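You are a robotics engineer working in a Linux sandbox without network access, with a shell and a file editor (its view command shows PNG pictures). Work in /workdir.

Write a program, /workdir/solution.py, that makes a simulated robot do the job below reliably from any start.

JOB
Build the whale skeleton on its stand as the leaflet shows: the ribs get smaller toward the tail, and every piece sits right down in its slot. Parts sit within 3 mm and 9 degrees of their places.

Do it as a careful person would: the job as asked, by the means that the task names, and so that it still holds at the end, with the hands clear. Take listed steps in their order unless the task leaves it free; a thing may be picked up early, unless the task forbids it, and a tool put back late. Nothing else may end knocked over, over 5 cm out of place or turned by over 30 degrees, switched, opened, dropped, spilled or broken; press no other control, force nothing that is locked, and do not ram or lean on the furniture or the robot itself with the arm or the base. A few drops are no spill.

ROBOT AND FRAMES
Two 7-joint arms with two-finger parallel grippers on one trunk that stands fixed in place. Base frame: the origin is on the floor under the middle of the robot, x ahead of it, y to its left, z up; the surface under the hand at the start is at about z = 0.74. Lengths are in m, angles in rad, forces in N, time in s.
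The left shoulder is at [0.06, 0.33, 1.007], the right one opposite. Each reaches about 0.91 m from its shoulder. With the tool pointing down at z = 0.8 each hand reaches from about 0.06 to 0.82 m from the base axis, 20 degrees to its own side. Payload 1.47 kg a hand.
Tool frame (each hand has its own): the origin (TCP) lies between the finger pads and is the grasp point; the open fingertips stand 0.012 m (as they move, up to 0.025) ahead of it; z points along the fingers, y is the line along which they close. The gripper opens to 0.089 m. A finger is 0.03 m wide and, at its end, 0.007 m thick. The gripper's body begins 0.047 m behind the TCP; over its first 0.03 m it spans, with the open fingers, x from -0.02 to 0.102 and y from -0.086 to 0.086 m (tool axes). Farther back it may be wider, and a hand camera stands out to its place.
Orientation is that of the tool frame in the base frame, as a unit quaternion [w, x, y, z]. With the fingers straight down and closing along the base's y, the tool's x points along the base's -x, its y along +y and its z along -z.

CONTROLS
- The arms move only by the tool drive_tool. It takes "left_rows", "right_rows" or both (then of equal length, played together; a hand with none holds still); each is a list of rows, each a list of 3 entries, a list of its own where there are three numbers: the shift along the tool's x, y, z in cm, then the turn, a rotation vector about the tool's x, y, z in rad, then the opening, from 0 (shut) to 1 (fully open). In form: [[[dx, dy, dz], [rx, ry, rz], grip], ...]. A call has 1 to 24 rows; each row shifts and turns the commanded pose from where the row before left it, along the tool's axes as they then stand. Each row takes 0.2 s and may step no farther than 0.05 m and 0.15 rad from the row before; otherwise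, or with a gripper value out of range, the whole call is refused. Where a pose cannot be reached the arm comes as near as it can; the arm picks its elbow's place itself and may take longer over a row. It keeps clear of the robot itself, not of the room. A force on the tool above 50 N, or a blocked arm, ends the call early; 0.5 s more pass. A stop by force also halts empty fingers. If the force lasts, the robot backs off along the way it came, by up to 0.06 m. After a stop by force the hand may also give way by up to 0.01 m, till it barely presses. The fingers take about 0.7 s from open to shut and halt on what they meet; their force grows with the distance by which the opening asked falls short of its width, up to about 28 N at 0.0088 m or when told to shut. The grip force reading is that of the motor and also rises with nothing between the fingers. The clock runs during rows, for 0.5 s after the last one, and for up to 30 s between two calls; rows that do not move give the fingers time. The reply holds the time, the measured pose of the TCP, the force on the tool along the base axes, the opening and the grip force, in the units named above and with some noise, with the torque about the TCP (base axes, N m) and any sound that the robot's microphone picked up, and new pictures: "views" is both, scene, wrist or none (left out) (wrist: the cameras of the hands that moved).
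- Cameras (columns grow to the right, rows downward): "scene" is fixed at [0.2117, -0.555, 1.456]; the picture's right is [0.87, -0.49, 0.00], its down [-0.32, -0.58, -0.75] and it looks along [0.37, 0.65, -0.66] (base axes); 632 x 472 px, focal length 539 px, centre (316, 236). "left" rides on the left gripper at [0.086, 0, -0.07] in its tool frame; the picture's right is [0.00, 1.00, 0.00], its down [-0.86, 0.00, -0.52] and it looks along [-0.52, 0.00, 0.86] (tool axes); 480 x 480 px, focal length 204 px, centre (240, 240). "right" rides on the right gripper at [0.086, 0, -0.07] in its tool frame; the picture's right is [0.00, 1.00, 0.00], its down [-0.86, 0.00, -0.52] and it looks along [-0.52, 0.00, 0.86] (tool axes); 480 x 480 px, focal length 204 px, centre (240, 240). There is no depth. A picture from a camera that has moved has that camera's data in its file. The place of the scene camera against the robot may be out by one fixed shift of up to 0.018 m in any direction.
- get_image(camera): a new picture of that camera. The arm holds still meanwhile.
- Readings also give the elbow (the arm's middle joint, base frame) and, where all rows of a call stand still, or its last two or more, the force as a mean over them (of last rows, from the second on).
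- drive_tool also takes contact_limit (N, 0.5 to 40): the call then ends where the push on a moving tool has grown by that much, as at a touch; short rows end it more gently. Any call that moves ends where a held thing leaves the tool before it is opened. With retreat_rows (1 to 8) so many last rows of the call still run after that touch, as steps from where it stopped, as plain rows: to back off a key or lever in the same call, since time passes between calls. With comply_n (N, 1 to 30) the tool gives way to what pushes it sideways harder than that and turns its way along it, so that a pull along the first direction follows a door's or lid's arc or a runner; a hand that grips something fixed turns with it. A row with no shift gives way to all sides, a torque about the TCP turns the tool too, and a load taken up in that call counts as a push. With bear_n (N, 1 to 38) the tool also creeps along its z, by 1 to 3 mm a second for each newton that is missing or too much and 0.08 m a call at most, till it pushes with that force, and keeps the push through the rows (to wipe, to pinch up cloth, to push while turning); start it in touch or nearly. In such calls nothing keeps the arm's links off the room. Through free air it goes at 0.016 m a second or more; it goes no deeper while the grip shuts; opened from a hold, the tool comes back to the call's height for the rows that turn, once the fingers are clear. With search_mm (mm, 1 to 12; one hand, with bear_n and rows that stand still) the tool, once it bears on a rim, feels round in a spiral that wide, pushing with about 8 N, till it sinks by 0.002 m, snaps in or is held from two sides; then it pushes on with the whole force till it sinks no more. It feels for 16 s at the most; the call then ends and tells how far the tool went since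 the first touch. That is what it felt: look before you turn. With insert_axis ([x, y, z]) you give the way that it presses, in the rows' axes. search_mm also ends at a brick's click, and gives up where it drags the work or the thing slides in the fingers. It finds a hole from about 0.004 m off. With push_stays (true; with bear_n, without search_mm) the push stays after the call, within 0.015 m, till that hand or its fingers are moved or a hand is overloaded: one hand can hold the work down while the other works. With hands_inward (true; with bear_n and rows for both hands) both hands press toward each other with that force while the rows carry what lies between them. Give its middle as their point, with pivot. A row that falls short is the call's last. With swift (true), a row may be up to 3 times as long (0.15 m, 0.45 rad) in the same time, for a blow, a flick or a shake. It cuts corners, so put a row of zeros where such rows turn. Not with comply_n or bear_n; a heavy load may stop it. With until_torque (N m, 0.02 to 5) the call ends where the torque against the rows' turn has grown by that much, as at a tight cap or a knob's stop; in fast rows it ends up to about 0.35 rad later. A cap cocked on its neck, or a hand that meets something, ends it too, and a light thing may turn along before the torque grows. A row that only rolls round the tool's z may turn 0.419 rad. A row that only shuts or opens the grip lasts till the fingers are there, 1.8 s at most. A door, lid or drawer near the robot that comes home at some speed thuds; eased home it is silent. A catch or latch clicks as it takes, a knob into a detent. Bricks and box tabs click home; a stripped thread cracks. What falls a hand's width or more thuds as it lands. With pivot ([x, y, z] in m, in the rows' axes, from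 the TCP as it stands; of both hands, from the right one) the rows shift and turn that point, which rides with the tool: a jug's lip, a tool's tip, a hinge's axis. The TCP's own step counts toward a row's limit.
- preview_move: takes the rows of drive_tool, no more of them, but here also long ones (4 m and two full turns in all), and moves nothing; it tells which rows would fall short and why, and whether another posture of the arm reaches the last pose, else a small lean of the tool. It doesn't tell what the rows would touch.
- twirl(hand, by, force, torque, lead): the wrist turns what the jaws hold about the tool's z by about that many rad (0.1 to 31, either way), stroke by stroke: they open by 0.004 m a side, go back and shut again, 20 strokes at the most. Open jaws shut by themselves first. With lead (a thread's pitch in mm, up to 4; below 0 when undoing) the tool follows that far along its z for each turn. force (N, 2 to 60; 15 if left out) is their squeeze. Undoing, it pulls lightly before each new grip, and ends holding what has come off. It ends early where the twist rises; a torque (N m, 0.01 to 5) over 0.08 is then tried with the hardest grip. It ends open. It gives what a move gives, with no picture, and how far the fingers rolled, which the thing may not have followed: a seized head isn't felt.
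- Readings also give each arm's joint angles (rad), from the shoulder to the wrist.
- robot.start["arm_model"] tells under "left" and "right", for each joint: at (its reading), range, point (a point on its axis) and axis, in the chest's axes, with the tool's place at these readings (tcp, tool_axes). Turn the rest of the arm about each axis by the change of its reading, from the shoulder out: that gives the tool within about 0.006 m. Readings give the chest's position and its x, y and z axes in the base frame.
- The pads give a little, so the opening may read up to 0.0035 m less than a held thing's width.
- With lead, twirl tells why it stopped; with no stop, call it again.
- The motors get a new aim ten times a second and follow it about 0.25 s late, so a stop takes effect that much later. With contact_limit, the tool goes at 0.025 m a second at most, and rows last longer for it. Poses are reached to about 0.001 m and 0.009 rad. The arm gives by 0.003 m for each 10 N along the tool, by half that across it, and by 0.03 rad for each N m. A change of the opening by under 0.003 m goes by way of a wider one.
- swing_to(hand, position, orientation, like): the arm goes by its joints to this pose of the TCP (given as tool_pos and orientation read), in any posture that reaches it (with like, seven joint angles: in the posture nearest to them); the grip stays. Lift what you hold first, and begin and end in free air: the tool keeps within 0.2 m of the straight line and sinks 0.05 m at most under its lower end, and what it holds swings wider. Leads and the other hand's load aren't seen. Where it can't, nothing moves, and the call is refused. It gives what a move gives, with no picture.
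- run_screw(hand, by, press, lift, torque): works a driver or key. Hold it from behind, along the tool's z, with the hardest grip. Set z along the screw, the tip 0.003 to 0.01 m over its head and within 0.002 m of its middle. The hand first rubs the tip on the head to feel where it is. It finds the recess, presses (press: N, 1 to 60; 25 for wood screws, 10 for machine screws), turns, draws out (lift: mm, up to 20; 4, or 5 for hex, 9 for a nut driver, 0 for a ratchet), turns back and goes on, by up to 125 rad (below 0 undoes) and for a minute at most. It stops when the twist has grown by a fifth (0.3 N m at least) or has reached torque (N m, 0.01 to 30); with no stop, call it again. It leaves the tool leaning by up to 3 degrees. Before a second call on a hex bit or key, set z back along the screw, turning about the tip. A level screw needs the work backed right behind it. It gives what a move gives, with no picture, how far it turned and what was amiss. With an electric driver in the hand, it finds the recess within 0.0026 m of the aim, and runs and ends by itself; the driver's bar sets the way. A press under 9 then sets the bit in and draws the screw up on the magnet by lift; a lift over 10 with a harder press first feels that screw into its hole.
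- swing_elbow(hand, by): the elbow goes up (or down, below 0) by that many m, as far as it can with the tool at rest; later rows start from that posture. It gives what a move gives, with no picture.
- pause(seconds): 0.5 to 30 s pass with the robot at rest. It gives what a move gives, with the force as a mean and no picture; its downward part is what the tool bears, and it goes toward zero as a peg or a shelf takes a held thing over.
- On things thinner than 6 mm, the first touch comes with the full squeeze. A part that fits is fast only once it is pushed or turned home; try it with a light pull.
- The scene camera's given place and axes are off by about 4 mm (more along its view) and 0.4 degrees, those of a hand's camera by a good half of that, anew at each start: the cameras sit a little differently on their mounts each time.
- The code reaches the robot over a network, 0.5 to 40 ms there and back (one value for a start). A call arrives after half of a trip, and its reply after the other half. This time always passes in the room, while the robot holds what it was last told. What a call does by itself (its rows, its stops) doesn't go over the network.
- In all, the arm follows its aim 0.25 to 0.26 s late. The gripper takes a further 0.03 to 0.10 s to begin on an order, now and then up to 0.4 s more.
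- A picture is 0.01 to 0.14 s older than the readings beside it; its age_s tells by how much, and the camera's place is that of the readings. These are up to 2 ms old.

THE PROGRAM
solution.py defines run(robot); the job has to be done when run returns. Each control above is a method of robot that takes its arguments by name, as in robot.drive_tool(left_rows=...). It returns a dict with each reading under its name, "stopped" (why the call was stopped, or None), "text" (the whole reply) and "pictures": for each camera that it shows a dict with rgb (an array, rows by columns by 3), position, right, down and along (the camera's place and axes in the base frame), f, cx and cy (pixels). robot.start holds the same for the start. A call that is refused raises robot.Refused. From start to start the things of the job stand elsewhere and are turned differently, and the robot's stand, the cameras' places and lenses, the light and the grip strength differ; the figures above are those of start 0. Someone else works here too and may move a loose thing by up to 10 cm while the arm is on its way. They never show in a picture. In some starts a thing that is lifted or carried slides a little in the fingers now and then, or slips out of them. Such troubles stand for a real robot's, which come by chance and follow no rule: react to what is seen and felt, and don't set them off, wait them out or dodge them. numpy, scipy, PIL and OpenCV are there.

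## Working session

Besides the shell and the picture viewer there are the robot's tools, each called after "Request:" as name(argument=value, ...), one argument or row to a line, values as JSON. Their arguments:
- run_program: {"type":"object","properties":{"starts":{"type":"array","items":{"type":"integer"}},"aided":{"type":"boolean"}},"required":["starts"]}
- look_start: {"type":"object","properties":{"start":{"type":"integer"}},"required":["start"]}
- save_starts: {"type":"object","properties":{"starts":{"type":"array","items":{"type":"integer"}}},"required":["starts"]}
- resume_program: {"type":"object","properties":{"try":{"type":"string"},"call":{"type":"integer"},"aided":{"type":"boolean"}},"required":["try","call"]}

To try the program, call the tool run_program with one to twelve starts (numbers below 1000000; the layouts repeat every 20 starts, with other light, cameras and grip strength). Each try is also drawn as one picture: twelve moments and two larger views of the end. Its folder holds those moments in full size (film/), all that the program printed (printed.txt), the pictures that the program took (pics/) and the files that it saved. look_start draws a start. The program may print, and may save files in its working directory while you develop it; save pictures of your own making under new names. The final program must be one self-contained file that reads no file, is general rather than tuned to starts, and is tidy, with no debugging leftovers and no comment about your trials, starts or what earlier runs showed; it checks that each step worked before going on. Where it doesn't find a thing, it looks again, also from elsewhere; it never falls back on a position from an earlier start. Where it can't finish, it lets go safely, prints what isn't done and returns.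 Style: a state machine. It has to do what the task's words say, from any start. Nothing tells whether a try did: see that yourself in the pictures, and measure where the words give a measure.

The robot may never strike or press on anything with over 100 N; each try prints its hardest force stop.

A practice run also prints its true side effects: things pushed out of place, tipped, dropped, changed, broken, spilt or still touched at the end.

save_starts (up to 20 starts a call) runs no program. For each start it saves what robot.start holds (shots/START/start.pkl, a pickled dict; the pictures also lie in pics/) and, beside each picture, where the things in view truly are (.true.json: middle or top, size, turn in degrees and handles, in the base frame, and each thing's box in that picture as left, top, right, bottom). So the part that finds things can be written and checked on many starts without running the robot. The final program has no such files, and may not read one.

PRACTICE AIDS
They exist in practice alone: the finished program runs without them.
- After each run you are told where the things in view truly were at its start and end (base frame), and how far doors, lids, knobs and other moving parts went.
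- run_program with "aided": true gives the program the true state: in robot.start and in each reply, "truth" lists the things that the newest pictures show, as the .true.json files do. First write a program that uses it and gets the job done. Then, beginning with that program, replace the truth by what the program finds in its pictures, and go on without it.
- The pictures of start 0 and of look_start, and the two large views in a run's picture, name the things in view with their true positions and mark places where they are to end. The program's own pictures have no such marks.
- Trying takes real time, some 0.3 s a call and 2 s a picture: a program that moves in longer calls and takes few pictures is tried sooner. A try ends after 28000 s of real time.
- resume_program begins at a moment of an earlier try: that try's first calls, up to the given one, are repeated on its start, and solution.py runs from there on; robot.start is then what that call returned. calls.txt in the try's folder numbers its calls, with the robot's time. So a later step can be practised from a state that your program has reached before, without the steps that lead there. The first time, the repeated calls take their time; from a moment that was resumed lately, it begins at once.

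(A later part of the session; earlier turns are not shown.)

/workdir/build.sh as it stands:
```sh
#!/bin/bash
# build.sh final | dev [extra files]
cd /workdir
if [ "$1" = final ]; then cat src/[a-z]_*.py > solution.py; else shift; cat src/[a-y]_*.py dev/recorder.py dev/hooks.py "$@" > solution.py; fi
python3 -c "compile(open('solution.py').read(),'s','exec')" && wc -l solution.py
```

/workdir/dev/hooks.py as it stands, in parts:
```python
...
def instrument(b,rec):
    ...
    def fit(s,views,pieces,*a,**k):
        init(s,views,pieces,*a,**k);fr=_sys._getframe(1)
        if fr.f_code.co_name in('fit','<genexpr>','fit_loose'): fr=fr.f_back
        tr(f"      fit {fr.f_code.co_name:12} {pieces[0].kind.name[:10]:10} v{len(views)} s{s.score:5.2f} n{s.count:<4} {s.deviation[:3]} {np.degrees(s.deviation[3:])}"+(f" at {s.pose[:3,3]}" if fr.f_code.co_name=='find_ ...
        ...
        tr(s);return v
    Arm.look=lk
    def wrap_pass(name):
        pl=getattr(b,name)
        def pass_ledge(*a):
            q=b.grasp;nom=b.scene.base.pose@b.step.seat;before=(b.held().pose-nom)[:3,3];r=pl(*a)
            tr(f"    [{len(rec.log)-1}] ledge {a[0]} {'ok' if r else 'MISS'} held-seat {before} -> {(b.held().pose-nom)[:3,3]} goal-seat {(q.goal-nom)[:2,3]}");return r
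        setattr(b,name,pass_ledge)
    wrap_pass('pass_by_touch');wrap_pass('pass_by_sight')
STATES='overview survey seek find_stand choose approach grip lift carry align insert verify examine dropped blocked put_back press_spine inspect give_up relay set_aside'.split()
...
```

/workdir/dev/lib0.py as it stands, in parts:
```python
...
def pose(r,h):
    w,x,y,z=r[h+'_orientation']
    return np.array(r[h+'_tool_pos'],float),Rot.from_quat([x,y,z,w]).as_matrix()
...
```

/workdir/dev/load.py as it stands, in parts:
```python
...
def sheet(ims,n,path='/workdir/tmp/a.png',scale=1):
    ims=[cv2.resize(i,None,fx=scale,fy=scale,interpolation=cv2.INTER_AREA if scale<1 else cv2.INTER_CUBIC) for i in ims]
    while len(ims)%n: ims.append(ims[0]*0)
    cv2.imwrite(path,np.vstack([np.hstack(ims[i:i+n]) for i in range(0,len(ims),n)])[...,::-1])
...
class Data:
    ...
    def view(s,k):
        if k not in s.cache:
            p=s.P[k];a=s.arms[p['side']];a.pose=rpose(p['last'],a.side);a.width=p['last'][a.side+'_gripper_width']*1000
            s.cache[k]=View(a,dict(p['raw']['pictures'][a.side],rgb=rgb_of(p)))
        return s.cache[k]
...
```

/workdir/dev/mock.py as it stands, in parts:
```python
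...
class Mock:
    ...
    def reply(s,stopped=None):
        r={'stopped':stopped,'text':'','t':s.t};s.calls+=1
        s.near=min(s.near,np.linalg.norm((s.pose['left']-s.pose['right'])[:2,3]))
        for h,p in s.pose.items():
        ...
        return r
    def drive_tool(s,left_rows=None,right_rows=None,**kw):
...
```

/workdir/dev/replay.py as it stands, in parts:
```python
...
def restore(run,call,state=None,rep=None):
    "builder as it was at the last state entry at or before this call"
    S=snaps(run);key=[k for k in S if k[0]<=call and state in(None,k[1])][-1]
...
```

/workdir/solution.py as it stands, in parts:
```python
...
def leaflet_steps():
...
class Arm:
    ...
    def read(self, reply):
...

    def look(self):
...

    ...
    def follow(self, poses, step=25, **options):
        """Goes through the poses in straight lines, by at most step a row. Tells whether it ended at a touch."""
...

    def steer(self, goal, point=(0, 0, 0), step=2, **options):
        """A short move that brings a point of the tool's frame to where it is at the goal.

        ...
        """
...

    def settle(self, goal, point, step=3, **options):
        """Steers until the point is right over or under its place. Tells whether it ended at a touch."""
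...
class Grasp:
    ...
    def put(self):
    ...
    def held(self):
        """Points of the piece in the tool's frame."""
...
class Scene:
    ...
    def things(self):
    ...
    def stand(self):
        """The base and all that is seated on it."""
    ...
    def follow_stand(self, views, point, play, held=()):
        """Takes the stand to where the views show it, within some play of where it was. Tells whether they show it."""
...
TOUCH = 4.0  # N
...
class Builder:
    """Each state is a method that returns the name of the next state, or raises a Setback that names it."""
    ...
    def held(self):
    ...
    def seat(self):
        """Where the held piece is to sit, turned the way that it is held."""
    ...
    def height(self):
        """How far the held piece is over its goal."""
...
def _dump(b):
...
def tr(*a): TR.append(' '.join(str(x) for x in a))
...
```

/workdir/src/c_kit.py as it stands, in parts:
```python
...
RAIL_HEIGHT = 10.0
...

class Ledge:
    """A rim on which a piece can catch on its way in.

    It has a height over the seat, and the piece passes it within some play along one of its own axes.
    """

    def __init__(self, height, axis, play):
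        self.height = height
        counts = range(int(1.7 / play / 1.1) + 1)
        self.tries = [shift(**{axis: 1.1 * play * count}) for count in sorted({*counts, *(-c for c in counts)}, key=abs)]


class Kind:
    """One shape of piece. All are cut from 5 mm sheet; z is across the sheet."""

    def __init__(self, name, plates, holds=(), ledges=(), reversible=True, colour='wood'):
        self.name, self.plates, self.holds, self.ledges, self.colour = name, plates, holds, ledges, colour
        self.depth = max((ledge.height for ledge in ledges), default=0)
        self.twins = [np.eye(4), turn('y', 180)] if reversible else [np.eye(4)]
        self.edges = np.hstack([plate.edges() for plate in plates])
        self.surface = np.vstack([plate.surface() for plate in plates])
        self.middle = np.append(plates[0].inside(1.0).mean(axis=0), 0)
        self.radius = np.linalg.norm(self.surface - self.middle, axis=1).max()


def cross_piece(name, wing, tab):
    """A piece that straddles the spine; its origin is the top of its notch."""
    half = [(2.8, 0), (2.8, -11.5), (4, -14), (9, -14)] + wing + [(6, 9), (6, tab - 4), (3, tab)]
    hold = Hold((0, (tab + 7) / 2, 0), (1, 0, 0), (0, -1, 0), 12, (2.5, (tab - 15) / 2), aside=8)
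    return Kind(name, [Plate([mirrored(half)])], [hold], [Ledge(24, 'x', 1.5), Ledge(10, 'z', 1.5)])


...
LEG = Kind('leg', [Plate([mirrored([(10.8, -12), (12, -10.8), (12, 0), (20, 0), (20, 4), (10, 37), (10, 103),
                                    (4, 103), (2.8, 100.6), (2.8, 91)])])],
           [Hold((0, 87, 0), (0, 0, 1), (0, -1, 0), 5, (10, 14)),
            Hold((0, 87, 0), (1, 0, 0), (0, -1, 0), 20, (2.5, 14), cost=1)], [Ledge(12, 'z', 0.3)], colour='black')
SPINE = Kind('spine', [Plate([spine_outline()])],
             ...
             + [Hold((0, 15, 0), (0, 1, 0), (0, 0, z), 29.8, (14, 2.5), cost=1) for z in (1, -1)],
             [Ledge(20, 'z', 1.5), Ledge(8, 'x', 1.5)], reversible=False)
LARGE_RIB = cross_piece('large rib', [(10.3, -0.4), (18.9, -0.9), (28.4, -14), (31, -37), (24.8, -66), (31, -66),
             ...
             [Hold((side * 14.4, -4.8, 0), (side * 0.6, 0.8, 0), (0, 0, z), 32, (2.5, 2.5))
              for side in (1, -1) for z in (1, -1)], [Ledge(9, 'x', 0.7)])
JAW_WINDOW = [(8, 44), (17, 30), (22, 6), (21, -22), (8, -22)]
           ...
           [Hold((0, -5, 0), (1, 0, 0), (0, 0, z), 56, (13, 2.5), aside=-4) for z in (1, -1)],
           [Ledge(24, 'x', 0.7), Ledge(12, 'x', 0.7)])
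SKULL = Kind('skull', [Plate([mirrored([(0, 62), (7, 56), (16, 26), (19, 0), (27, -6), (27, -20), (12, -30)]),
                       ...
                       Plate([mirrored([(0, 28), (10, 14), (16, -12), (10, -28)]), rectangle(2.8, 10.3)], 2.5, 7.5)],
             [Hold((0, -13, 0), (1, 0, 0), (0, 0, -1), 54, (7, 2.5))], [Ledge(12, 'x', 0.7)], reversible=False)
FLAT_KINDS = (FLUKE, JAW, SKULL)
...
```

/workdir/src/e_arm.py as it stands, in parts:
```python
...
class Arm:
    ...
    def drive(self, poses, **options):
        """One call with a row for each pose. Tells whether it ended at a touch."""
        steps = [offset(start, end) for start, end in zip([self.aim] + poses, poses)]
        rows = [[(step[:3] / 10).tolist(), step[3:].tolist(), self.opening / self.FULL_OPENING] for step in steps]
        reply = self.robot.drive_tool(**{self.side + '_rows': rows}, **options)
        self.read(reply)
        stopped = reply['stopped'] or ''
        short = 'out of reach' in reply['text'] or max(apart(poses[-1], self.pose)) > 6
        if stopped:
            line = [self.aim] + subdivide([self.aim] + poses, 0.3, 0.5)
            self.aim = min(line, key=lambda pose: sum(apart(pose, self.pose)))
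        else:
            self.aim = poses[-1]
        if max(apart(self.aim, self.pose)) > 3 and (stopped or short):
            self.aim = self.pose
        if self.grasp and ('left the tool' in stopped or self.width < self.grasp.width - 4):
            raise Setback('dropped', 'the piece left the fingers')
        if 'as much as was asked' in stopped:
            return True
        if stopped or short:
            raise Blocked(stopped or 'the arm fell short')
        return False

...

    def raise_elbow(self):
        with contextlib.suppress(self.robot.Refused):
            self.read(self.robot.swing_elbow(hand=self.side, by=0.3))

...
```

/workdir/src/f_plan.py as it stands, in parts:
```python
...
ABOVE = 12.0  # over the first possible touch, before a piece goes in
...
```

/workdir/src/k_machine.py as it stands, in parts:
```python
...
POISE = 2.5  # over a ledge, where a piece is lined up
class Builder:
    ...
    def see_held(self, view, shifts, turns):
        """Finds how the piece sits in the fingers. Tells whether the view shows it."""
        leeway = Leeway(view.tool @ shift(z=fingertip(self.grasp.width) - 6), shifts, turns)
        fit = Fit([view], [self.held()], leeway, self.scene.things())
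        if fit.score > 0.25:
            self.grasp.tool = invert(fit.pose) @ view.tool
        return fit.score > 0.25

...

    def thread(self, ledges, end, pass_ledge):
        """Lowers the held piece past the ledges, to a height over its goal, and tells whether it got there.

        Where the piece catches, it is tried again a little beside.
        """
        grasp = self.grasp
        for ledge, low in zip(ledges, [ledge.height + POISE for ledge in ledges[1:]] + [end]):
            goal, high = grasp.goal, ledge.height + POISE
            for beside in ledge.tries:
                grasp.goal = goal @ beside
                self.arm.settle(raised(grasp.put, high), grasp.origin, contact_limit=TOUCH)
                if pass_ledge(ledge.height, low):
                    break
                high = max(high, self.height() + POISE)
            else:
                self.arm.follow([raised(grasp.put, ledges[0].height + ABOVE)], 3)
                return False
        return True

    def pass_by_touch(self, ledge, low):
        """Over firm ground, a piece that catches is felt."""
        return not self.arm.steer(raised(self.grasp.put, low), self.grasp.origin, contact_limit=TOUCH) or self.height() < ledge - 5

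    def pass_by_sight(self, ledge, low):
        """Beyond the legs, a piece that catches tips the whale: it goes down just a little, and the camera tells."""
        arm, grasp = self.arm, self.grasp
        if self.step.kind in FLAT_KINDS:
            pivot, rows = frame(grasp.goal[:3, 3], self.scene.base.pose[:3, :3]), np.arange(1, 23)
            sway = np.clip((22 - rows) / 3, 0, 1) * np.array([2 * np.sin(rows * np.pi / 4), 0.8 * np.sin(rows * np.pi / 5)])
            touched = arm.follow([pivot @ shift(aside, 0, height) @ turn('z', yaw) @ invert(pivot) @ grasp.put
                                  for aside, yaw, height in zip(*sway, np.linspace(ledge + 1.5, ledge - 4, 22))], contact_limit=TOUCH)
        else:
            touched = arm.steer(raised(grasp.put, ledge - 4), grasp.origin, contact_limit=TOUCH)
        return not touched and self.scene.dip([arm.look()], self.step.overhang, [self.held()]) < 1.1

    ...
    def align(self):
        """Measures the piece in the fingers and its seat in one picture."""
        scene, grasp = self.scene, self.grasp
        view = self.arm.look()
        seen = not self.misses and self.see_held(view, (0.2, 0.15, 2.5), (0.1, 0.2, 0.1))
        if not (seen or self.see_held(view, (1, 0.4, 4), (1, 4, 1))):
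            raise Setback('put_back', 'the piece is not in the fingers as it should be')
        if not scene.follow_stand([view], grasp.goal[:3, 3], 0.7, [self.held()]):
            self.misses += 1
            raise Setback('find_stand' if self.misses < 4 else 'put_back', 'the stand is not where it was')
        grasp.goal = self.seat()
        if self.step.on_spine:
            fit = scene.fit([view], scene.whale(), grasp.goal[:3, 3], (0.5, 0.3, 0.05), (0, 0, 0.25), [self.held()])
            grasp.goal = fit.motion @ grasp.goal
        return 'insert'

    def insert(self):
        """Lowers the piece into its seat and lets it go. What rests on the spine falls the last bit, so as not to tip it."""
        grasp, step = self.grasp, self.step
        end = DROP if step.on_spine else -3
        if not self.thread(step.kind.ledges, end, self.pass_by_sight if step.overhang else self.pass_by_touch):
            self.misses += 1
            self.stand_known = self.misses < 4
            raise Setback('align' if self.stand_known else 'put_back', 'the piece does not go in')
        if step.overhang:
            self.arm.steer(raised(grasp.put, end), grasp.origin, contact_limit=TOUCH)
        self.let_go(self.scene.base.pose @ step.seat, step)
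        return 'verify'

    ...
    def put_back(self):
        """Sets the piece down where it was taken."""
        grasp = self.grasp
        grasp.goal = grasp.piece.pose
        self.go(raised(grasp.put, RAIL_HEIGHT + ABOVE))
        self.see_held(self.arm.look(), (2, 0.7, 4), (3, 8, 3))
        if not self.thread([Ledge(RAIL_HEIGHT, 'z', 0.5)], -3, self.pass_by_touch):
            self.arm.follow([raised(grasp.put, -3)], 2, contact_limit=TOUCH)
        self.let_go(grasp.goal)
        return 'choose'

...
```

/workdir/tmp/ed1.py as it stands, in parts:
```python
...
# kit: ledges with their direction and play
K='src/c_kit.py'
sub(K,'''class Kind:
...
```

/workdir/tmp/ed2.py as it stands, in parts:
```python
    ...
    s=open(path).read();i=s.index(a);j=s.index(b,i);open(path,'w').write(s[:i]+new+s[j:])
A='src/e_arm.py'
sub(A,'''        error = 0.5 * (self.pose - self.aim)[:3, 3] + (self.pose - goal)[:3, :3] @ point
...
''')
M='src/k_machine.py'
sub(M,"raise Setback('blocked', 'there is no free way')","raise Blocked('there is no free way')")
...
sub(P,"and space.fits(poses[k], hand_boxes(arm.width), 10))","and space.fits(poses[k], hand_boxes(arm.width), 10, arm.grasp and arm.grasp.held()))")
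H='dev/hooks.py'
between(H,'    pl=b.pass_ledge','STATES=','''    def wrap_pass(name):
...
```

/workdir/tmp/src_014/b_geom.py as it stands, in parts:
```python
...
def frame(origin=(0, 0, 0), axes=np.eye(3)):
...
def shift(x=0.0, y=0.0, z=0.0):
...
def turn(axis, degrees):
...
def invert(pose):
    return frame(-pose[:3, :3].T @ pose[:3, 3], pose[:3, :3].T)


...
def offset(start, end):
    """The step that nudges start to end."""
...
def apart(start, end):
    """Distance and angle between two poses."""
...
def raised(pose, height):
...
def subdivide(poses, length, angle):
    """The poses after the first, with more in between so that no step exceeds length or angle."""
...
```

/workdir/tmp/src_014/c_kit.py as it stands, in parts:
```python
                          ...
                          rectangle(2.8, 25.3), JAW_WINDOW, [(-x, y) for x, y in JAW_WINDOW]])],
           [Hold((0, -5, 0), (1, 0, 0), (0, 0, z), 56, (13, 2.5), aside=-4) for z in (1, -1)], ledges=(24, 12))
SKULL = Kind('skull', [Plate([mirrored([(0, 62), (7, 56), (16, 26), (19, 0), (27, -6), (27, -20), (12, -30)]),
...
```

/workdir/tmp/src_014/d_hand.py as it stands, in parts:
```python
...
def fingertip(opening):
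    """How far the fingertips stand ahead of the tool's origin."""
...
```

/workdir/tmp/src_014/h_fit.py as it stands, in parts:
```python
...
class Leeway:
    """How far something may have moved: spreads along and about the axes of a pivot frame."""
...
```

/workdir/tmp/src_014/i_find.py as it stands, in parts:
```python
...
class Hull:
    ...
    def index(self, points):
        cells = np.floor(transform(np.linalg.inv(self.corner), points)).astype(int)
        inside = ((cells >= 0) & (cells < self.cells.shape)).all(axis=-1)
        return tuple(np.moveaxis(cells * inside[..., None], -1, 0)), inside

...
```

```bash
cd /workdir && python3 - <<'E'
import re
s=open('src/b_geom.py').read()
s=s.replace('''    return frame(-pose[:3, :3].T @ pose[:3, 3], pose[:3, :3].T)
''','''    return np.linalg.inv(pose)
''')
open('src/b_geom.py','w').write(s)
s=open('src/i_find.py').read()
s=s.replace('np.linalg.inv(self.corner)','invert(self.corner)')
open('src/i_find.py','w').write(s)
E
cat > dev/mkresume.py <<'E'
# mkresume.py RUN CALL [STATE [extra files]] : builds solution.py that resumes from that snapshot
exec(open('/workdir/dev/replay.py').read())
import subprocess
run,call=sys.argv[1],int(sys.argv[2]);state=sys.argv[3] if len(sys.argv)>3 and sys.argv[3]!='-' else None
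b=restore(run,call,state)
if b.scene:
    for p in b.scene.things():
        p.pose=frame(p.pose[:3,3],Rotation.from_matrix(p.pose[:3,:3]).as_matrix())
    for p in b.scene.stand()[1:]: p.pose=b.scene.base.pose@p.step.seat
new={s.name:s for s in leaflet_steps()}
b.steps=list(new.values());b.step=b.step and new[b.step.name];b.setbacks=collections.Counter()
for p in b.scene.pieces: p.step=p.step and new[p.step.name]
fresh=Builder(b.rep)
for k,v in fresh.__dict__.items(): b.__dict__.setdefault(k,v)
key=b.key;del b.rec,b.rep,b.key
open('/workdir/tmp/resume.py','w').write(f"RESUME=({key[1]!r},{_b64.b64encode(_dump(b))!r})\n")
subprocess.run(['/workdir/build.sh','dev','tmp/resume.py',*sys.argv[4:]]);print('resume at',key)
E
cat > tmp/exp_leg.py <<'E'
def dev_setup(b,rec):
    def insert():
        arm,grasp=b.arm,b.grasp;goal=grasp.goal
        for dx,dy,yaw in [(0,0.8,0),(0,-0.8,0),(0.8,1.5,0.5),(-0.8,-2,-0.5),(0,0.6,0.8),(0.5,-0.6,0),(0,1,0),(0,-1,0)]:
            grasp.goal=goal@shift(dx,0,dy)@turn('y',yaw)
            arm.settle(raised(grasp.put,14.5),grasp.origin,contact_limit=TOUCH)
            t=arm.steer(raised(grasp.put,4),grasp.origin,contact_limit=TOUCH)
            tr('try',dx,dy,yaw,'touch',t,(b.held().pose-goal)[:3,3])
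            for aside in (1.2,-1.2,2.4,-2.4):
                if b.height()<9: break
                h=arm.aim[2,3]-grasp.put[2,3]
                poses=subdivide([arm.aim,raised(grasp.goal@shift(z=aside)@grasp.tool,h),raised(grasp.put,h)],0.6,5)
                steps=[offset(a,c) for a,c in zip([arm.aim]+poses,poses)]
                r=rec.drive_tool(**{arm.side+'_rows':[[(s[:3]/10).tolist(),s[3:].tolist(),0] for s in steps]},bear_n=3)
                arm.read(r);arm.aim=raised(poses[-1],arm.pose[2,3]-poses[-1][2,3])
                tr('   sweep',aside,len(steps),r['t'],(b.held().pose-goal)[:3,3],r[arm.side+'_force'],[x for x in r['text'].split('\n') if not x.startswith(('left','right','chest','t:'))])
            arm.follow([raised(grasp.put,24)],3);v=arm.look();b.scene.follow_stand([v],goal[:3,3],0.7,[b.held()]);goal=b.seat()
        return 'end'
    b.insert=insert
E
python3 dev/mkresume.py 015_start9 71 insert tmp/exp_leg.py; head -3 runs/015_start9/calls.txt; sed -n 70,74p runs/015_start9/calls.txt | cut -c1-150
```

```text
1962 solution.py
resume at (71, 'insert')
1 3.0 s swing_to
2 9.3 s swing_to
3 9.3 s get_image
70 133.2 s drive_tool
71 133.2 s get_image
72 134.9 s drive_tool
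73 136.0 s drive_tool
74 137.0 s drive_tool
```

Request:
resume_program(
  try="015_start9",
  call=71,
  aided=true,
)

```text
start 9: the program ran to its end; ended at 227 s after 65 calls; force stops 0; side effects: whale leg2 is still touched; picture: runs/016_start9/film.png
truly, at the start (base frame, m): stand leg middle [0.59, 0.12, 0.807], turned -90.0 degrees; stand leg middle [0.59, 0.045, 0.807], turned -90.0 degrees; whale spine middle [0.65, -0.035, 0.771], turned -90.0 degrees; flipper piece middle [0.59, -0.13, 0.787], turned -90.0 degrees; large rib middle [0.39, 0.3, 0.797], turned -90.0 degrees; large rib middle [0.47, 0.21, 0.797], turned -90.0 degrees; large rib middle [0.55, 0.3, 0.797], turned -90.0 degrees; medium rib middle [0.47, 0.305, 0.789], turned -90.0 degrees; medium rib middle [0.55, 0.205, 0.789], turned -90.0 degrees; small rib middle [0.39, 0.205, 0.781], turned -90.0 degrees; small rib middle [0.63, 0.26, 0.781], turned -90.0 degrees; wide tail bone middle [0.38, 0.11, 0.772], turned -90.0 degrees; wide tail bone middle [0.38, -0.04, 0.772], turned -90.0 degrees; wide tail bone middle [0.38, -0.115, 0.772], turned -90.0 degrees; narrow tail bone middle [0.38, 0.035, 0.768], turned -90.0 degrees; narrow tail bone middle [0.38, -0.185, 0.768], turned -90.0 degrees
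truly, at the end (base frame, m): stand leg middle [0.59, 0.12, 0.807], turned -90.0 degrees; stand leg middle [0.485, 0.025, 0.839], turned 180.0 degrees; whale spine middle [0.65, -0.035, 0.771], turned -90.0 degrees; flipper piece middle [0.59, -0.13, 0.787], turned -90.0 degrees; large rib middle [0.39, 0.3, 0.797], turned -90.0 degrees; large rib middle [0.47, 0.21, 0.797], turned -90.0 degrees; large rib middle [0.55, 0.3, 0.797], turned -90.0 degrees; medium rib middle [0.47, 0.305, 0.789], turned -90.0 degrees; medium rib middle [0.55, 0.205, 0.789], turned -90.0 degrees; small rib middle [0.39, 0.205, 0.781], turned -90.0 degrees; small rib middle [0.63, 0.26, 0.781], turned -90.0 degrees; wide tail bone middle [0.38, 0.11, 0.772], turned -90.0 degrees; wide tail bone middle [0.38, -0.04, 0.772], turned -90.0 degrees; wide tail bone middle [0.38, -0.115, 0.772], turned -90.0 degrees; narrow tail bone middle [0.38, 0.035, 0.768], turned -90.0 degrees; narrow tail bone middle [0.38, -0.185, 0.768], turned -90.0 degrees
calls 66 real 256
```

```bash
cd /workdir && cut -c1-230 runs/016_start9/trace.txt
```

```text
try 0 0.8 0 touch True [-0.07 -0.95 12.64]
   sweep 1.2 5 138.6 [ 0.03 -0.94 12.64] [-0.2, 0.5, 1.6] []
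   sweep -1.2 4 139.9 [ 0.13 -0.45 12.54] [-0.6, -0.6, 2.4] []
   sweep 2.4 8 142.0 [ 0.33 -0.94 12.54] [-0.7, -0.2, 1.0] []
   sweep -2.4 8 144.1 [ 0.04 -0.05  7.64] [-0.8, 1.1, 0.4] []
    pic 9 l [485.4  22.2 891.3] err [ 0.19 -0.11 -0.66] w5.1 | held true-model [-0.3  -0.23  0.25] tilt 0
      fit follow_stand base       v1 s 0.64 n461  [-0.03 -0.07  0.  ] [-0.    0.   -0.03]
try 0 -0.8 0 touch True [ 0.36  1.02 12.64]
   sweep 1.2 5 150.5 [ 0.86  0.63 12.54] [-0.2, -0.2, 2.2] []
   sweep -1.2 4 151.8 [ 0.66  1.23 12.54] [-0.3, -0.5, 2.2] []
   sweep 2.4 8 153.9 [ 0.66  0.93 12.54] [0.1, -1.0, 2.4] []
   sweep -2.4 8 156.0 [ 0.46  2.22 12.24] [-1.0, 0.5, 2.6] []
    pic 17 l [485.   24.2 891.6] err [-0.18  0.36 -0.36] w5.1 | held true-model [-0.09 -0.23 -0.05] tilt 0
      fit follow_stand base       v1 s 0.68 n462  [0.02 0.14 0.  ] [-0.    0.   -0.09]
try 0.8 1.5 0.5 touch True [ 0.94 -1.12 12.33]
   sweep 1.2 4 161.8 [ 1.44 -1.61 12.34] [0.2, 0.7, 1.8] []
   sweep -1.2 4 163.1 [ 1.44 -1.11 12.34] [-0.9, 0.3, 4.0] []
   sweep 2.4 8 165.3 [ 0.74 -0.72 12.33] [0.1, -0.2, 1.6] []
   sweep -2.4 8 167.4 [ 1.35 -0.63 12.43] [-1.5, 0.7, 3.7] []
    pic 25 l [486.6  22.3 890.6] err [ 0.61  0.62 -1.37] w5.1 | held true-model [-0.5  -0.47 -0.05] tilt 0
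      fit follow_stand base       v1 s 0.64 n460  [0.12 0.04 0.  ] [-0.    0.    0.08]
try -0.8 -2 -0.5 touch True [-1.07  1.94 12.63]
   sweep 1.2 4 173.0 [-1.06  1.94 12.63] [-1.3, 0.4, 4.3] []
   sweep -1.2 4 174.4 [-0.87  1.95 12.63] [-2.0, -0.6, 3.4] []
   sweep 2.4 8 176.5 [-0.78  1.76 12.63] [-0.1, -0.6, 2.4] []
   sweep -2.4 8 178.6 [-0.37  3.14 12.33] [-0.9, 0.8, 3.2] []
    pic 33 l [484.4  25.8 891. ] err [-0.11  0.58 -0.97] w5.1 | held true-model [-0.3   0.18 -0.45] tilt 0
      fit follow_stand base       v1 s 0.66 n466  [-0.24 -0.13  0.  ] [-0.    0.   -0.07]
try 0 0.6 0.8 touch True [ 0.67 -0.43 12.43]
   sweep 1.2 4 184.5 [ 0.57 -0.52 12.43] [-0.6, -0.1, 3.5] []
   sweep -1.2 4 185.8 [ 0.66 -0.32 12.33] [-0.4, -0.2, 2.9] []
   sweep 2.4 8 187.9 [ 0.56 -0.82 12.33] [0.2, -0.2, 3.0] []
   sweep -2.4 8 190.1 [0.27 0.57 8.23] [-0.3, 0.3, -0.1] []
    pic 41 l [485.   23.4 891.6] err [-0.07  0.91 -0.37] w5.1 | held true-model [-0.09 -0.3  -0.05] tilt 0
      fit follow_stand base       v1 s 0.68 n447  [0.   0.01 0.  ] [-0.    0.   -0.01]
try 0.5 -0.6 0 touch True [ 0.06  0.66 12.42]
   sweep 1.2 4 196.4 [ 0.56  0.07 12.33] [-0.7, 0.2, 2.9] []
   sweep -1.2 4 197.7 [ 0.27  1.05 12.33] [-1.3, 0.8, 4.3] []
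   sweep 2.4 8 199.8 [ 0.56  0.57 12.33] [0.2, -0.4, 1.9] []
   sweep -2.4 8 201.9 [ 0.17  1.85 12.43] [-0.4, 0.8, 3.8] []
    pic 49 l [485.1  23.9 890.7] err [-0.48  0.19 -1.28] w5.1 | held true-model [-0.19  0.07 -0.15] tilt 0
      fit follow_stand base       v1 s 0.65 n460  [0.03 0.1  0.  ] [-0.    0.    0.08]
try 0 1 0 touch True [ 0.23 -0.94 12.52]
   sweep 1.2 4 207.8 [ 0.03 -1.03 12.42] [0.8, -1.0, 2.3] []
   sweep -1.2 4 209.2 [ 0.13 -0.63 12.42] [0.1, 0.3, 3.4] []
   sweep 2.4 8 211.3 [ 0.13 -1.13 12.42] [-0.3, -0.4, 2.2] []
   sweep -2.4 8 213.4 [ 0.04 -0.14  8.92] [0.5, 0.2, -0.3] []
    pic 57 l [485.   22.1 891.7] err [-0.11 -0.11 -0.28] w5.1 | held true-model [-0.09 -0.13 -0.15] tilt 0
      fit follow_stand base       v1 s 0.67 n462  [0.06 0.04 0.  ] [-0.    0.   -0.08]
try 0 -1 0 touch True [-0.13  0.82 12.32]
   sweep 1.2 5 220.0 [-0.03  0.73 12.32] [-1.4, 0.0, 3.6] []
   sweep -1.2 4 221.3 [ 0.07  0.83 12.32] [0.1, -0.8, 1.8] []
   sweep 2.4 8 223.4 [-0.03  0.53 12.32] [0.2, -0.8, 3.2] []
   sweep -2.4 8 225.5 [-0.32  2.32 12.52] [-0.9, 1.0, 2.3] []
    pic 65 l [484.8  25.2 890.4] err [-0.36  0.95 -1.58] w5.1 | held true-model [ 0.11 -0.23  0.15] tilt 0
      fit follow_stand base       v1 s 0.67 n464  [-0.01 -0.19  0.  ] [-0.    0.    0.03]
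```

```bash
cd /workdir && cat > tmp/exp_leg.py <<'E'
def dev_setup(b,rec):
    def insert():
        arm,grasp=b.arm,b.grasp;goal=grasp.goal
        for dx,dy,yaw,N in [(0,0.8,0,2),(0,-0.8,0,2),(0.8,1.5,0.5,2),(-0.8,-2,-0.5,2),(0,0.8,0.8,2),(0,0.8,0,1),(0,-0.8,0,1),(0.8,1.5,0.5,1),(-0.8,-2,-0.5,1),(0,-0.8,0.8,1)]:
            grasp.goal=goal@shift(dx,0,dy)@turn('y',yaw)
            arm.settle(raised(grasp.put,14.5),grasp.origin,contact_limit=TOUCH)
            t=arm.steer(raised(grasp.put,4),grasp.origin,contact_limit=TOUCH)
            tr('try',dx,dy,yaw,N,'touch',t,(b.held().pose-goal)[:3,3])
            for aside in (1.5,3,4.5,3,1.5,0,-1.5,-3,-4.5):
                if b.height()<10.5: break
                h=arm.aim[2,3]-grasp.put[2,3]
                poses=subdivide([arm.aim,raised(grasp.goal@shift(z=aside)@grasp.tool,h)],0.55,5)
                steps=[offset(a,c) for a,c in zip([arm.aim]+poses,poses)]
                r=rec.drive_tool(**{arm.side+'_rows':[[(s[:3]/10).tolist(),s[3:].tolist(),0] for s in steps]},bear_n=N)
                arm.read(r);arm.aim=raised(poses[-1],arm.pose[2,3]-poses[-1][2,3])
                tr('   sweep',aside,len(steps),r['t'],(b.held().pose-goal)[:3,3],r[arm.side+'_force'],[x for x in r['text'].split('\n') if not x.startswith(('left','right','chest','t:'))])
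            arm.follow([raised(arm.aim,14)],3);v=arm.look();b.scene.follow_stand([v],goal[:3,3],1.5,[b.held()]);goal=b.seat()
        return 'end'
    b.insert=insert
E
python3 dev/mkresume.py 015_start9 71 insert tmp/exp_leg.py
```

```text
1962 solution.py
resume at (71, 'insert')
```

Request:
resume_program(
  try="015_start9",
  call=71,
  aided=true,
)

```text
start 9: the program ran to its end; ended at 254 s after 106 calls; force stops 0; side effects: whale leg2 is still touched; picture: runs/017_start9/film.png
truly, at the start (base frame, m): stand leg middle [0.59, 0.12, 0.807], turned -90.0 degrees; stand leg middle [0.59, 0.045, 0.807], turned -90.0 degrees; whale spine middle [0.65, -0.035, 0.771], turned -90.0 degrees; flipper piece middle [0.59, -0.13, 0.787], turned -90.0 degrees; large rib middle [0.39, 0.3, 0.797], turned -90.0 degrees; large rib middle [0.47, 0.21, 0.797], turned -90.0 degrees; large rib middle [0.55, 0.3, 0.797], turned -90.0 degrees; medium rib middle [0.47, 0.305, 0.789], turned -90.0 degrees; medium rib middle [0.55, 0.205, 0.789], turned -90.0 degrees; small rib middle [0.39, 0.205, 0.781], turned -90.0 degrees; small rib middle [0.63, 0.26, 0.781], turned -90.0 degrees; wide tail bone middle [0.38, 0.11, 0.772], turned -90.0 degrees; wide tail bone middle [0.38, -0.04, 0.772], turned -90.0 degrees; wide tail bone middle [0.38, -0.115, 0.772], turned -90.0 degrees; narrow tail bone middle [0.38, 0.035, 0.768], turned -90.0 degrees; narrow tail bone middle [0.38, -0.185, 0.768], turned -90.0 degrees
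truly, at the end (base frame, m): stand leg middle [0.59, 0.12, 0.807], turned -90.0 degrees; stand leg middle [0.485, 0.024, 0.841], turned -180.0 degrees; whale spine middle [0.65, -0.035, 0.771], turned -90.0 degrees; flipper piece middle [0.59, -0.13, 0.787], turned -90.0 degrees; large rib middle [0.39, 0.3, 0.797], turned -90.0 degrees; large rib middle [0.47, 0.21, 0.797], turned -90.0 degrees; large rib middle [0.55, 0.3, 0.797], turned -90.0 degrees; medium rib middle [0.47, 0.305, 0.789], turned -90.0 degrees; medium rib middle [0.55, 0.205, 0.789], turned -90.0 degrees; small rib middle [0.39, 0.205, 0.781], turned -90.0 degrees; small rib middle [0.63, 0.26, 0.781], turned -90.0 degrees; wide tail bone middle [0.38, 0.11, 0.772], turned -90.0 degrees; wide tail bone middle [0.38, -0.04, 0.772], turned -90.0 degrees; wide tail bone middle [0.38, -0.115, 0.772], turned -90.0 degrees; narrow tail bone middle [0.38, 0.035, 0.768], turned -90.0 degrees; narrow tail bone middle [0.38, -0.185, 0.768], turned -90.0 degrees
calls 107 real 396
```

```bash
cd /workdir && cut -c1-200 runs/017_start9/trace.txt
```

```text
try 0 0.8 0 2 touch True [-0.17 -1.15 12.64]
   sweep 1.5 3 138.1 [ 0.03 -1.36 12.74] [-0.7, 1.8, 3.9] []
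   sweep 3 3 139.2 [-0.17 -3.56 12.64] [0.0, -0.3, -0.4] []
   sweep 4.5 3 140.3 [ 0.43 -4.56 12.74] [-0.6, 0.4, 2.9] []
   sweep 3 3 141.4 [ 0.13 -3.85 12.54] [0.3, -1.1, -0.1] []
   sweep 1.5 3 142.6 [ 0.43 -3.24 12.74] [0.7, -0.7, 1.4] []
   sweep 0 3 143.7 [-0.07 -1.34 12.24] [-0.5, -0.2, 2.8] []
   sweep -1.5 3 144.8 [ 0.53  0.66 12.04] [0.0, -0.8, -0.1] []
   sweep -3 3 145.9 [-0.07  0.77 11.34] [-0.6, -1.6, 2.1] []
   sweep -4.5 3 147.1 [ 0.22  1.58 11.14] [-1.3, -3.0, 2.8] []
    pic 14 l [485.3  26.7 892.4] err [ 0.09 -0.11 -0.7 ] w4.8 | held true-model [-0.01 -0.53  0.15] tilt 0
      fit follow_stand base       v1 s 0.68 n461  [-0.15  0.01  0.  ] [-0.    0.   -0.07]
try 0 -0.8 0 2 touch True [-0.01  0.86 12.64]
   sweep 1.5 4 153.1 [-0.51 -0.77 11.44] [0.1, 0.7, 0.4] []
   sweep 3 3 154.2 [-0.21 -0.77  9.24] [-0.4, 1.2, -0.3] []
    pic 20 l [484.7  20.7 892. ] err [-0.35 -0.22  0.8 ] w4.8 | held true-model [ 0.21  0.37 -0.45] tilt 0
      fit follow_stand base       v1 s 0.65 n463  [-0.    0.23  0.  ] [-0.    0.    0.02]
try 0.8 1.5 0.5 2 touch True [ 0.48 -1.18 12.43]
   sweep 1.5 4 160.3 [ 0.88 -2.49 12.63] [-0.1, 1.9, 2.8] []
   sweep 3 3 161.4 [ 0.18 -4.39 12.43] [-0.4, 0.3, 0.4] []
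   sweep 4.5 3 162.5 [ 0.98 -5.69 12.53] [-0.3, 0.2, 3.0] []
   sweep 3 3 163.7 [ 0.48 -5.48 12.53] [-0.3, 0.3, -0.4] []
   sweep 1.5 3 164.8 [ 0.88 -4.18 12.43] [0.3, -1.5, 1.4] []
   sweep 0 3 165.9 [ 0.58 -2.18 12.53] [0.1, -1.1, 2.8] []
   sweep -1.5 3 167.0 [ 0.4  -0.68 12.43] [-1.1, -0.4, 2.9] []
   sweep -3 3 168.2 [ 0.29  0.72 11.23] [-1.1, -0.1, 0.4] []
   sweep -4.5 3 169.3 [ 0.3   0.74 11.24] [-1.8, -1.2, 3.5] []
    pic 33 l [485.2  26.1 891.4] err [-0.62 -0.25 -1.8 ] w4.8 | held true-model [-0.29 -0.27  0.15] tilt 0
      fit follow_stand base       v1 s 0.68 n462  [ 0.1  -0.19  0.  ] [-0.    0.   -0.03]
try -0.8 -2 -0.5 2 touch True [-0.32  2.01 12.53]
   sweep 1.5 3 175.2 [-0.42  1.19 12.33] [0.3, 1.3, 2.6] []
   sweep 3 3 176.3 [-0.53 -0.7  11.13] [0.4, 0.6, -1.1] []
   sweep 4.5 3 177.4 [-0.63 -1.21 10.33] [1.0, 2.2, 1.0] []
    pic 40 l [483.4  20.7 892.2] err [-0.92  0.04 -0.1 ] w4.8 | held true-model [ 0.32  0.41 -0.65] tilt 0
      fit follow_stand base       v1 s 0.66 n464  [-0.15  0.04  0.01] [-0.    0.    0.02]
try 0 0.8 0.8 2 touch True [-0.07 -0.93 12.52]
   sweep 1.5 4 183.6 [-0.08 -2.14 12.42] [0.3, 0.8, 2.0] []
   sweep 3 3 184.7 [-0.58 -4.23 12.42] [-0.6, -1.3, 1.0] []
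   sweep 4.5 3 185.8 [-0.17 -4.44 12.62] [-1.6, 1.4, 2.5] []
   sweep 3 3 186.9 [-0.67 -4.02 12.42] [0.3, -0.2, -0.2] []
   sweep 1.5 3 188.0 [ 0.03 -3.42 12.43] [0.4, -1.0, 1.9] []
   sweep 0 3 189.2 [-0.17 -1.62 12.43] [0.5, -1.0, 3.5] []
   sweep -1.5 3 190.3 [-0.47  0.48 11.52] [-0.1, 0.3, -0.8] []
   sweep -3 3 191.4 [-0.07  0.89  9.33] [0.5, -1.2, 0.4] []
    pic 52 l [484.4  25.8 891.4] err [-0.57  0.4   0.1 ] w4.8 | held true-model [-0.49 -0.66  0.15] tilt 0
      fit follow_stand base       v1 s 0.68 n461  [0.03 0.03 0.  ] [-0.  0.  0.]
try 0 0.8 0 1 touch True [ 0.5  -1.25 12.62]
   sweep 1.5 3 197.2 [ 0.2  -2.06 12.42] [-0.7, 1.4, 2.1] []
   sweep 3 3 198.4 [-0.6  -3.46 12.52] [0.3, -1.0, 1.1] []
   sweep 4.5 3 199.5 [ 0.1  -4.76 12.22] [-0.5, 1.0, 2.8] []
   sweep 3 3 200.6 [-0.4  -4.06 12.52] [1.0, -0.1, 0.8] []
   sweep 1.5 3 201.7 [-0.6  -2.95 12.42] [-1.3, 0.3, 1.9] []
   sweep 0 3 202.8 [-0.   -1.05 12.42] [0.0, -0.4, -0.8] []
   sweep -1.5 3 204.0 [ 0.2   0.25 11.32] [0.2, -0.3, -0.5] []
   sweep -3 3 205.1 [-0.4   0.96 10.62] [1.3, -1.9, 2.4] []
   sweep -4.5 3 206.2 [-0.21  1.57  9.83] [-0.3, -3.9, -0.9] []
    pic 65 l [484.9  27.4 891.8] err [-0.14  0.47  0.  ] w4.7 | held true-model [ 0.2  -0.12 -0.25] tilt 0
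      fit follow_stand base       v1 s 0.68 n463  [ 0.09 -0.05  0.  ] [-0.    0.   -0.03]
try 0 -0.8 0 1 touch False [-0.19  0.59  4.52]
    pic 71 l [486.1  24.9 886.7] err [0.65 0.75 0.75] w4.7 | held true-model [-0.   -0.04 -0.15] tilt 0
      fit follow_stand base       v1 s 0.64 n470  [0.19 0.08 0.  ] [-0.    0.   -0.07]
try 0.8 1.5 0.5 1 touch True [ 0.52 -1.8  12.41]
   sweep 1.5 2 218.6 [ 0.72 -2.8  12.71] [-0.1, -0.4, 1.0] []
   sweep 3 3 219.7 [-0.08 -3.91 12.41] [0.2, -0.1, 0.0] []
   sweep 4.5 3 220.8 [ 0.42 -4.81 12.51] [0.0, 1.6, 3.4] []
   sweep 3 3 221.9 [-0.08 -3.8  12.41] [-0.2, 0.1, 0.3] []
   sweep 1.5 3 223.1 [ 0.72 -2.8  12.31] [0.4, -0.4, 2.0] []
   sweep 0 3 224.2 [ 0.12 -0.9  12.41] [-0.7, -0.1, -0.3] []
   sweep -1.5 3 225.3 [ 0.52 -0.59 12.51] [-0.1, -1.0, 1.4] []
   sweep -3 3 226.4 [ 0.2   1.12 12.11] [0.0, -1.9, 0.3] []
   sweep -4.5 3 227.6 [ 0.71  1.23 11.51] [-1.6, -2.3, 1.4] []
    pic 84 l [485.9  26.8 892.8] err [-0.2   0.54 -0.7 ] w4.7 | held true-model [-0.37  0.19 -0.25] tilt 0
      fit follow_stand base       v1 s 0.66 n456  [-0.48 -0.09  0.  ] [-0.    0.    0.17]
try -0.8 -2 -0.5 1 touch True [-1.02  1.8  12.51]
   sweep 1.5 3 233.5 [-0.22  1.19 12.31] [0.0, 0.4, 2.4] []
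   sweep 3 3 234.6 [-0.02 -0.1  12.31] [0.0, 0.4, 1.1] []
   sweep 4.5 3 235.7 [-0.21 -0.52 11.41] [-1.0, 1.3, 1.2] []
   sweep 3 3 236.8 [-0.52 -0.4  11.51] [0.7, -0.4, -0.4] []
   sweep 1.5 3 238.0 [-0.03  0.01 11.21] [0.1, -0.2, 2.6] []
   sweep 0 3 239.1 [-0.12  1.12 11.01] [0.2, -1.8, 1.3] []
   sweep -1.5 3 240.2 [-0.02  1.43 10.61] [-0.1, -3.1, 0.8] []
   sweep -3 3 241.3 [-0.13  1.94 10.72] [-0.1, -4.1, 1.9] []
   sweep -4.5 3 242.4 [-0.14  1.95 10.63] [0.3, -4.9, 0.9] []
    pic 97 l [484.2  30.4 891.4] err [ 0.11  0.73 -1.2 ] w5.1 | held true-model [ 0.52 -0.57  0.15] tilt 0
      fit follow_stand base       v1 s 0.66 n474  [0.26 0.05 0.  ] [-0.    0.   -0.11]
try 0 -0.8 0.8 1 touch True [ 0.92  1.24 12.51]
   sweep 1.5 2 248.2 [ 1.22  0.34 12.71] [0.5, 0.4, 0.2] []
   sweep 3 3 249.3 [ 0.42 -0.46 11.11] [-0.5, 1.2, -0.1] []
   sweep 4.5 3 250.4 [ 0.62 -0.88 11.11] [-0.6, 2.8, 2.5] []
   sweep 3 3 251.6 [ 0.52 -0.87 11.01] [-0.5, 0.6, -0.1] []
   sweep 1.5 3 252.7 [ 0.43 -0.15 10.21] [-0.5, -0.6, 1.1] []
    pic 106 l [485.1  23.4 892.3] err [-0.03  0.89  0.1 ] w5.1 | held true-model [-0.38  0.43  0.25] tilt 0
      fit follow_stand base       v1 s 0.66 n445  [-0.05  0.06  0.  ] [-0.   0.   0.1]
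```

```bash
cd /workdir && python3 - <<'E'
import re
def sub(f,a,b):
    s=open(f).read();assert s.count(a)==1,(f,a,s.count(a));open(f,'w').write(s.replace(a,b))
f='src/c_kit.py'
s=open(f).read()
i,j=s.index('class Ledge:'),s.index('class Kind:');s=s[:i]+s[j:];open(f,'w').write(s)
sub(f,'''    """One shape of piece. All are cut from 5 mm sheet; z is across the sheet."""
''','''    """One shape of piece. All are cut from 5 mm sheet; z is across the sheet.

    The ledges are the heights over its seat at which it can catch on its way in.
    """
''')
sub(f,'max((ledge.height for ledge in ledges), default=0)','max(ledges, default=0)')
sub(f,"[Ledge(24, 'x', 1.5), Ledge(10, 'z', 1.5)]",'(24, 14, 10)')
sub(f,"[Ledge(12, 'z', 0.3)]",'(12,)')
sub(f,"[Ledge(20, 'z', 1.5), Ledge(8, 'x', 1.5)]",'(20, 12, 8)')
sub(f,"[Ledge(9, 'x', 0.7)]",'(9,)')
sub(f,"[Ledge(24, 'x', 0.7), Ledge(12, 'x', 0.7)]",'(24, 12)')
sub(f,"[Ledge(12, 'x', 0.7)]",'(12,)')
f='src/e_arm.py'
sub(f,'''    def raise_elbow(self):''','''    def slide(self, way):
        """A short, slow move sideways, bearing lightly on what lies under the hand."""
        self.follow([frame(way) @ self.aim], 0.5, bear_n=2, insert_axis=(-self.aim[2, :3]).tolist())
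        self.aim = raised(self.aim, self.pose[2, 3] - self.aim[2, 3])

    def raise_elbow(self):''')
sub(f,'''        short = 'out of reach' in reply['text'] or max(apart(poses[-1], self.pose)) > 6
''','''        short = 'out of reach' in reply['text'] or max(apart(poses[-1], self.pose)) > 6 and 'bear_n' not in options
''')
f='src/k_machine.py'
s=open(f).read()
i,j=s.index('    def thread('),s.index('    def pass_by_touch(')
s=s[:i]+'''    def thread(self, ledges, end, pass_ledge):
        """Lowers the held piece past the ledges, to a height over its goal, and tells whether it got there."""
        for ledge, low in zip(ledges, [ledge + POISE for ledge in ledges[1:]] + [end]):
            self.arm.settle(raised(self.grasp.put, ledge + POISE), self.grasp.origin, contact_limit=TOUCH)
            if not pass_ledge(ledge, low):
                self.arm.follow([raised(self.arm.aim, ledges[0] + ABOVE - self.height())], 3)
                return False
        return True

'''+s[j:]
open(f,'w').write(s)
sub(f,'''    def pass_by_sight(''','''    def pass_by_feel(self, ledge, low):
        """A tab with little play is slid over its slot till it sinks; its tip lags a little behind the hand."""
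        arm, grasp = self.arm, self.grasp
        if self.pass_by_touch(ledge, low):
            return True
        rim, across = self.height(), grasp.goal[:3, 2]
        for way in (1, 1, -1, -1, -1, -1, -1, 1, 1):
            arm.slide(1.5 * way * across)
            if self.height() < rim - 0.8:
                aside = (self.held().pose - grasp.goal)[:3, 3] @ across - 0.6 * way
                grasp.goal = frame(aside * across) @ grasp.goal
                arm.follow([raised(grasp.put, self.height())], 1)
                return not arm.follow([raised(grasp.put, low)], 2, contact_limit=TOUCH) or self.height() < ledge - 5
        return False

    def pass_by_sight(''')
sub(f,'''        leeway = Leeway(view.tool @ shift(z=fingertip(self.grasp.width) - 6), shifts, turns)
''','''        if self.grasp.piece.kind is LEG:  # its edge, which is all that the camera has of it, tells little of a turn
            turns = np.minimum(turns, 0.3)
        leeway = Leeway(view.tool @ shift(z=fingertip(self.grasp.width) - 6), shifts, turns)
''')
sub(f,'''            grasp.goal = fit.motion @ grasp.goal
        return 'insert'
''','''            grasp.goal = fit.motion @ grasp.goal
        if self.step.kind is LEG:
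            grasp.goal = grasp.goal @ shift(x=(0, 2.5, -2.5, 5, -5)[self.misses % 5])
        return 'insert'
''')
sub(f,'''        if not self.thread(step.kind.ledges, end, self.pass_by_sight if step.overhang else self.pass_by_touch):
            self.misses += 1
            self.stand_known = self.misses < 4
''','''        way = self.pass_by_sight if step.overhang else self.pass_by_feel if step.kind is LEG else self.pass_by_touch
        if not self.thread(step.kind.ledges, end, way):
            self.misses += 1
            self.stand_known = self.misses < 6
''')
sub(f,'''        if not self.thread([Ledge(RAIL_HEIGHT, 'z', 0.5)], -3, self.pass_by_touch):
            self.arm.follow([raised(grasp.put, -3)], 2, contact_limit=TOUCH)
''','''        for aside in (0, 0.5, -0.5, 1, -1, 1.5, -1.5):
            grasp.goal = grasp.piece.pose @ shift(z=aside)
            if self.thread([RAIL_HEIGHT], -3, self.pass_by_touch):
                break
        else:
            self.arm.follow([raised(grasp.put, -3)], 2, contact_limit=TOUCH)
''')
sub('dev/hooks.py',"wrap_pass('pass_by_touch');","wrap_pass('pass_by_touch');wrap_pass('pass_by_feel');")
E
cat >> dev/mkresume.py <<'E'
E
sed -i 's/^b=restore(run,call,state)/class Ledge: pass\nb=restore(run,call,state)/' dev/mkresume.py
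sed -i "s/^key=b.key;/for p in b.scene.racks: p.kind.ledges=()\nkey=b.key;/" dev/mkresume.py
grep -n "choose" runs/015_start7/trace.txt | tail -4; grep -n "choose" runs/015_start10/trace.txt | tail -3; python3 dev/mkresume.py 015_start10 297 choose
```

```text
295:[298 497s] choose 
321:[322 533s] choose 
362:   !! SETBACK no missing piece is here -> choose tcp [ 432.1 -118.5  932.5] q [ 30.  -6.   0. 129.   0.  56.  15.]
363:[372 615s] choose 
295:[275 468s] choose 
321:[297 506s] choose 
384:[372 639s] choose 
1953 solution.py
resume at (297, 'choose')
```

Request:
resume_program(
  try="015_start10",
  call=297,
  aided=true,
)

```text
start 10: the program ran to its end; ended at 1043 s after 335 calls; force stops 0; side effects: none; picture: runs/018_start10/film.png
truly, at the start (base frame, m): stand leg middle [0.59, 0.22, 0.807], turned -90.0 degrees; stand leg middle [0.59, 0.145, 0.807], turned -90.0 degrees; whale spine middle [0.65, 0.065, 0.771], turned -90.0 degrees; flipper piece middle [0.59, -0.03, 0.787], turned -90.0 degrees; large rib middle [0.39, 0.4, 0.797], turned -90.0 degrees; large rib middle [0.47, 0.31, 0.797], turned -90.0 degrees; large rib middle [0.55, 0.4, 0.797], turned -90.0 degrees; medium rib middle [0.47, 0.405, 0.789], turned -90.0 degrees; medium rib middle [0.55, 0.305, 0.789], turned -90.0 degrees; small rib middle [0.39, 0.305, 0.781], turned -90.0 degrees; small rib middle [0.63, 0.36, 0.781], turned -90.0 degrees; wide tail bone middle [0.38, 0.21, 0.772], turned -90.0 degrees; wide tail bone middle [0.38, 0.06, 0.772], turned -90.0 degrees; wide tail bone middle [0.38, -0.015, 0.772], turned -90.0 degrees; narrow tail bone middle [0.38, 0.135, 0.768], turned -90.0 degrees; narrow tail bone middle [0.38, -0.085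, 0.768], turned -90.0 degrees
truly, at the end (base frame, m): stand leg middle [0.485, -0.003, 0.817], turned 180.0 degrees; stand leg middle [0.485, 0.123, 0.817], turned 180.0 degrees; whale spine middle [0.485, 0.065, 0.861], turned -90.0 degrees; flipper piece middle [0.485, 0.15, 0.854], turned -1.0 degrees; large rib middle [0.485, 0.096, 0.855], turned 180.0 degrees; large rib middle [0.485, 0.114, 0.853], turned 0.0 degrees; large rib middle [0.485, 0.132, 0.851], turned 180.0 degrees; medium rib middle [0.485, 0.078, 0.863], turned 180.0 degrees; medium rib middle [0.485, 0.06, 0.864], turned 0.0 degrees; small rib middle [0.485, 0.042, 0.871], turned 0.0 degrees; whale skull middle [0.527, -0.229, 0.764], turned -90.0 degrees; tail fin middle [0.416, -0.25, 0.761], turned -90.0 degrees
fluke, seek: no missing piece is here
fluke, seek: no missing piece is here
fluke, seek: no missing piece is here
fluke, seek: no missing piece is here
fluke, insert: the piece does not go in
Not done: fluke, jaw, skull
calls 336 real 863
```

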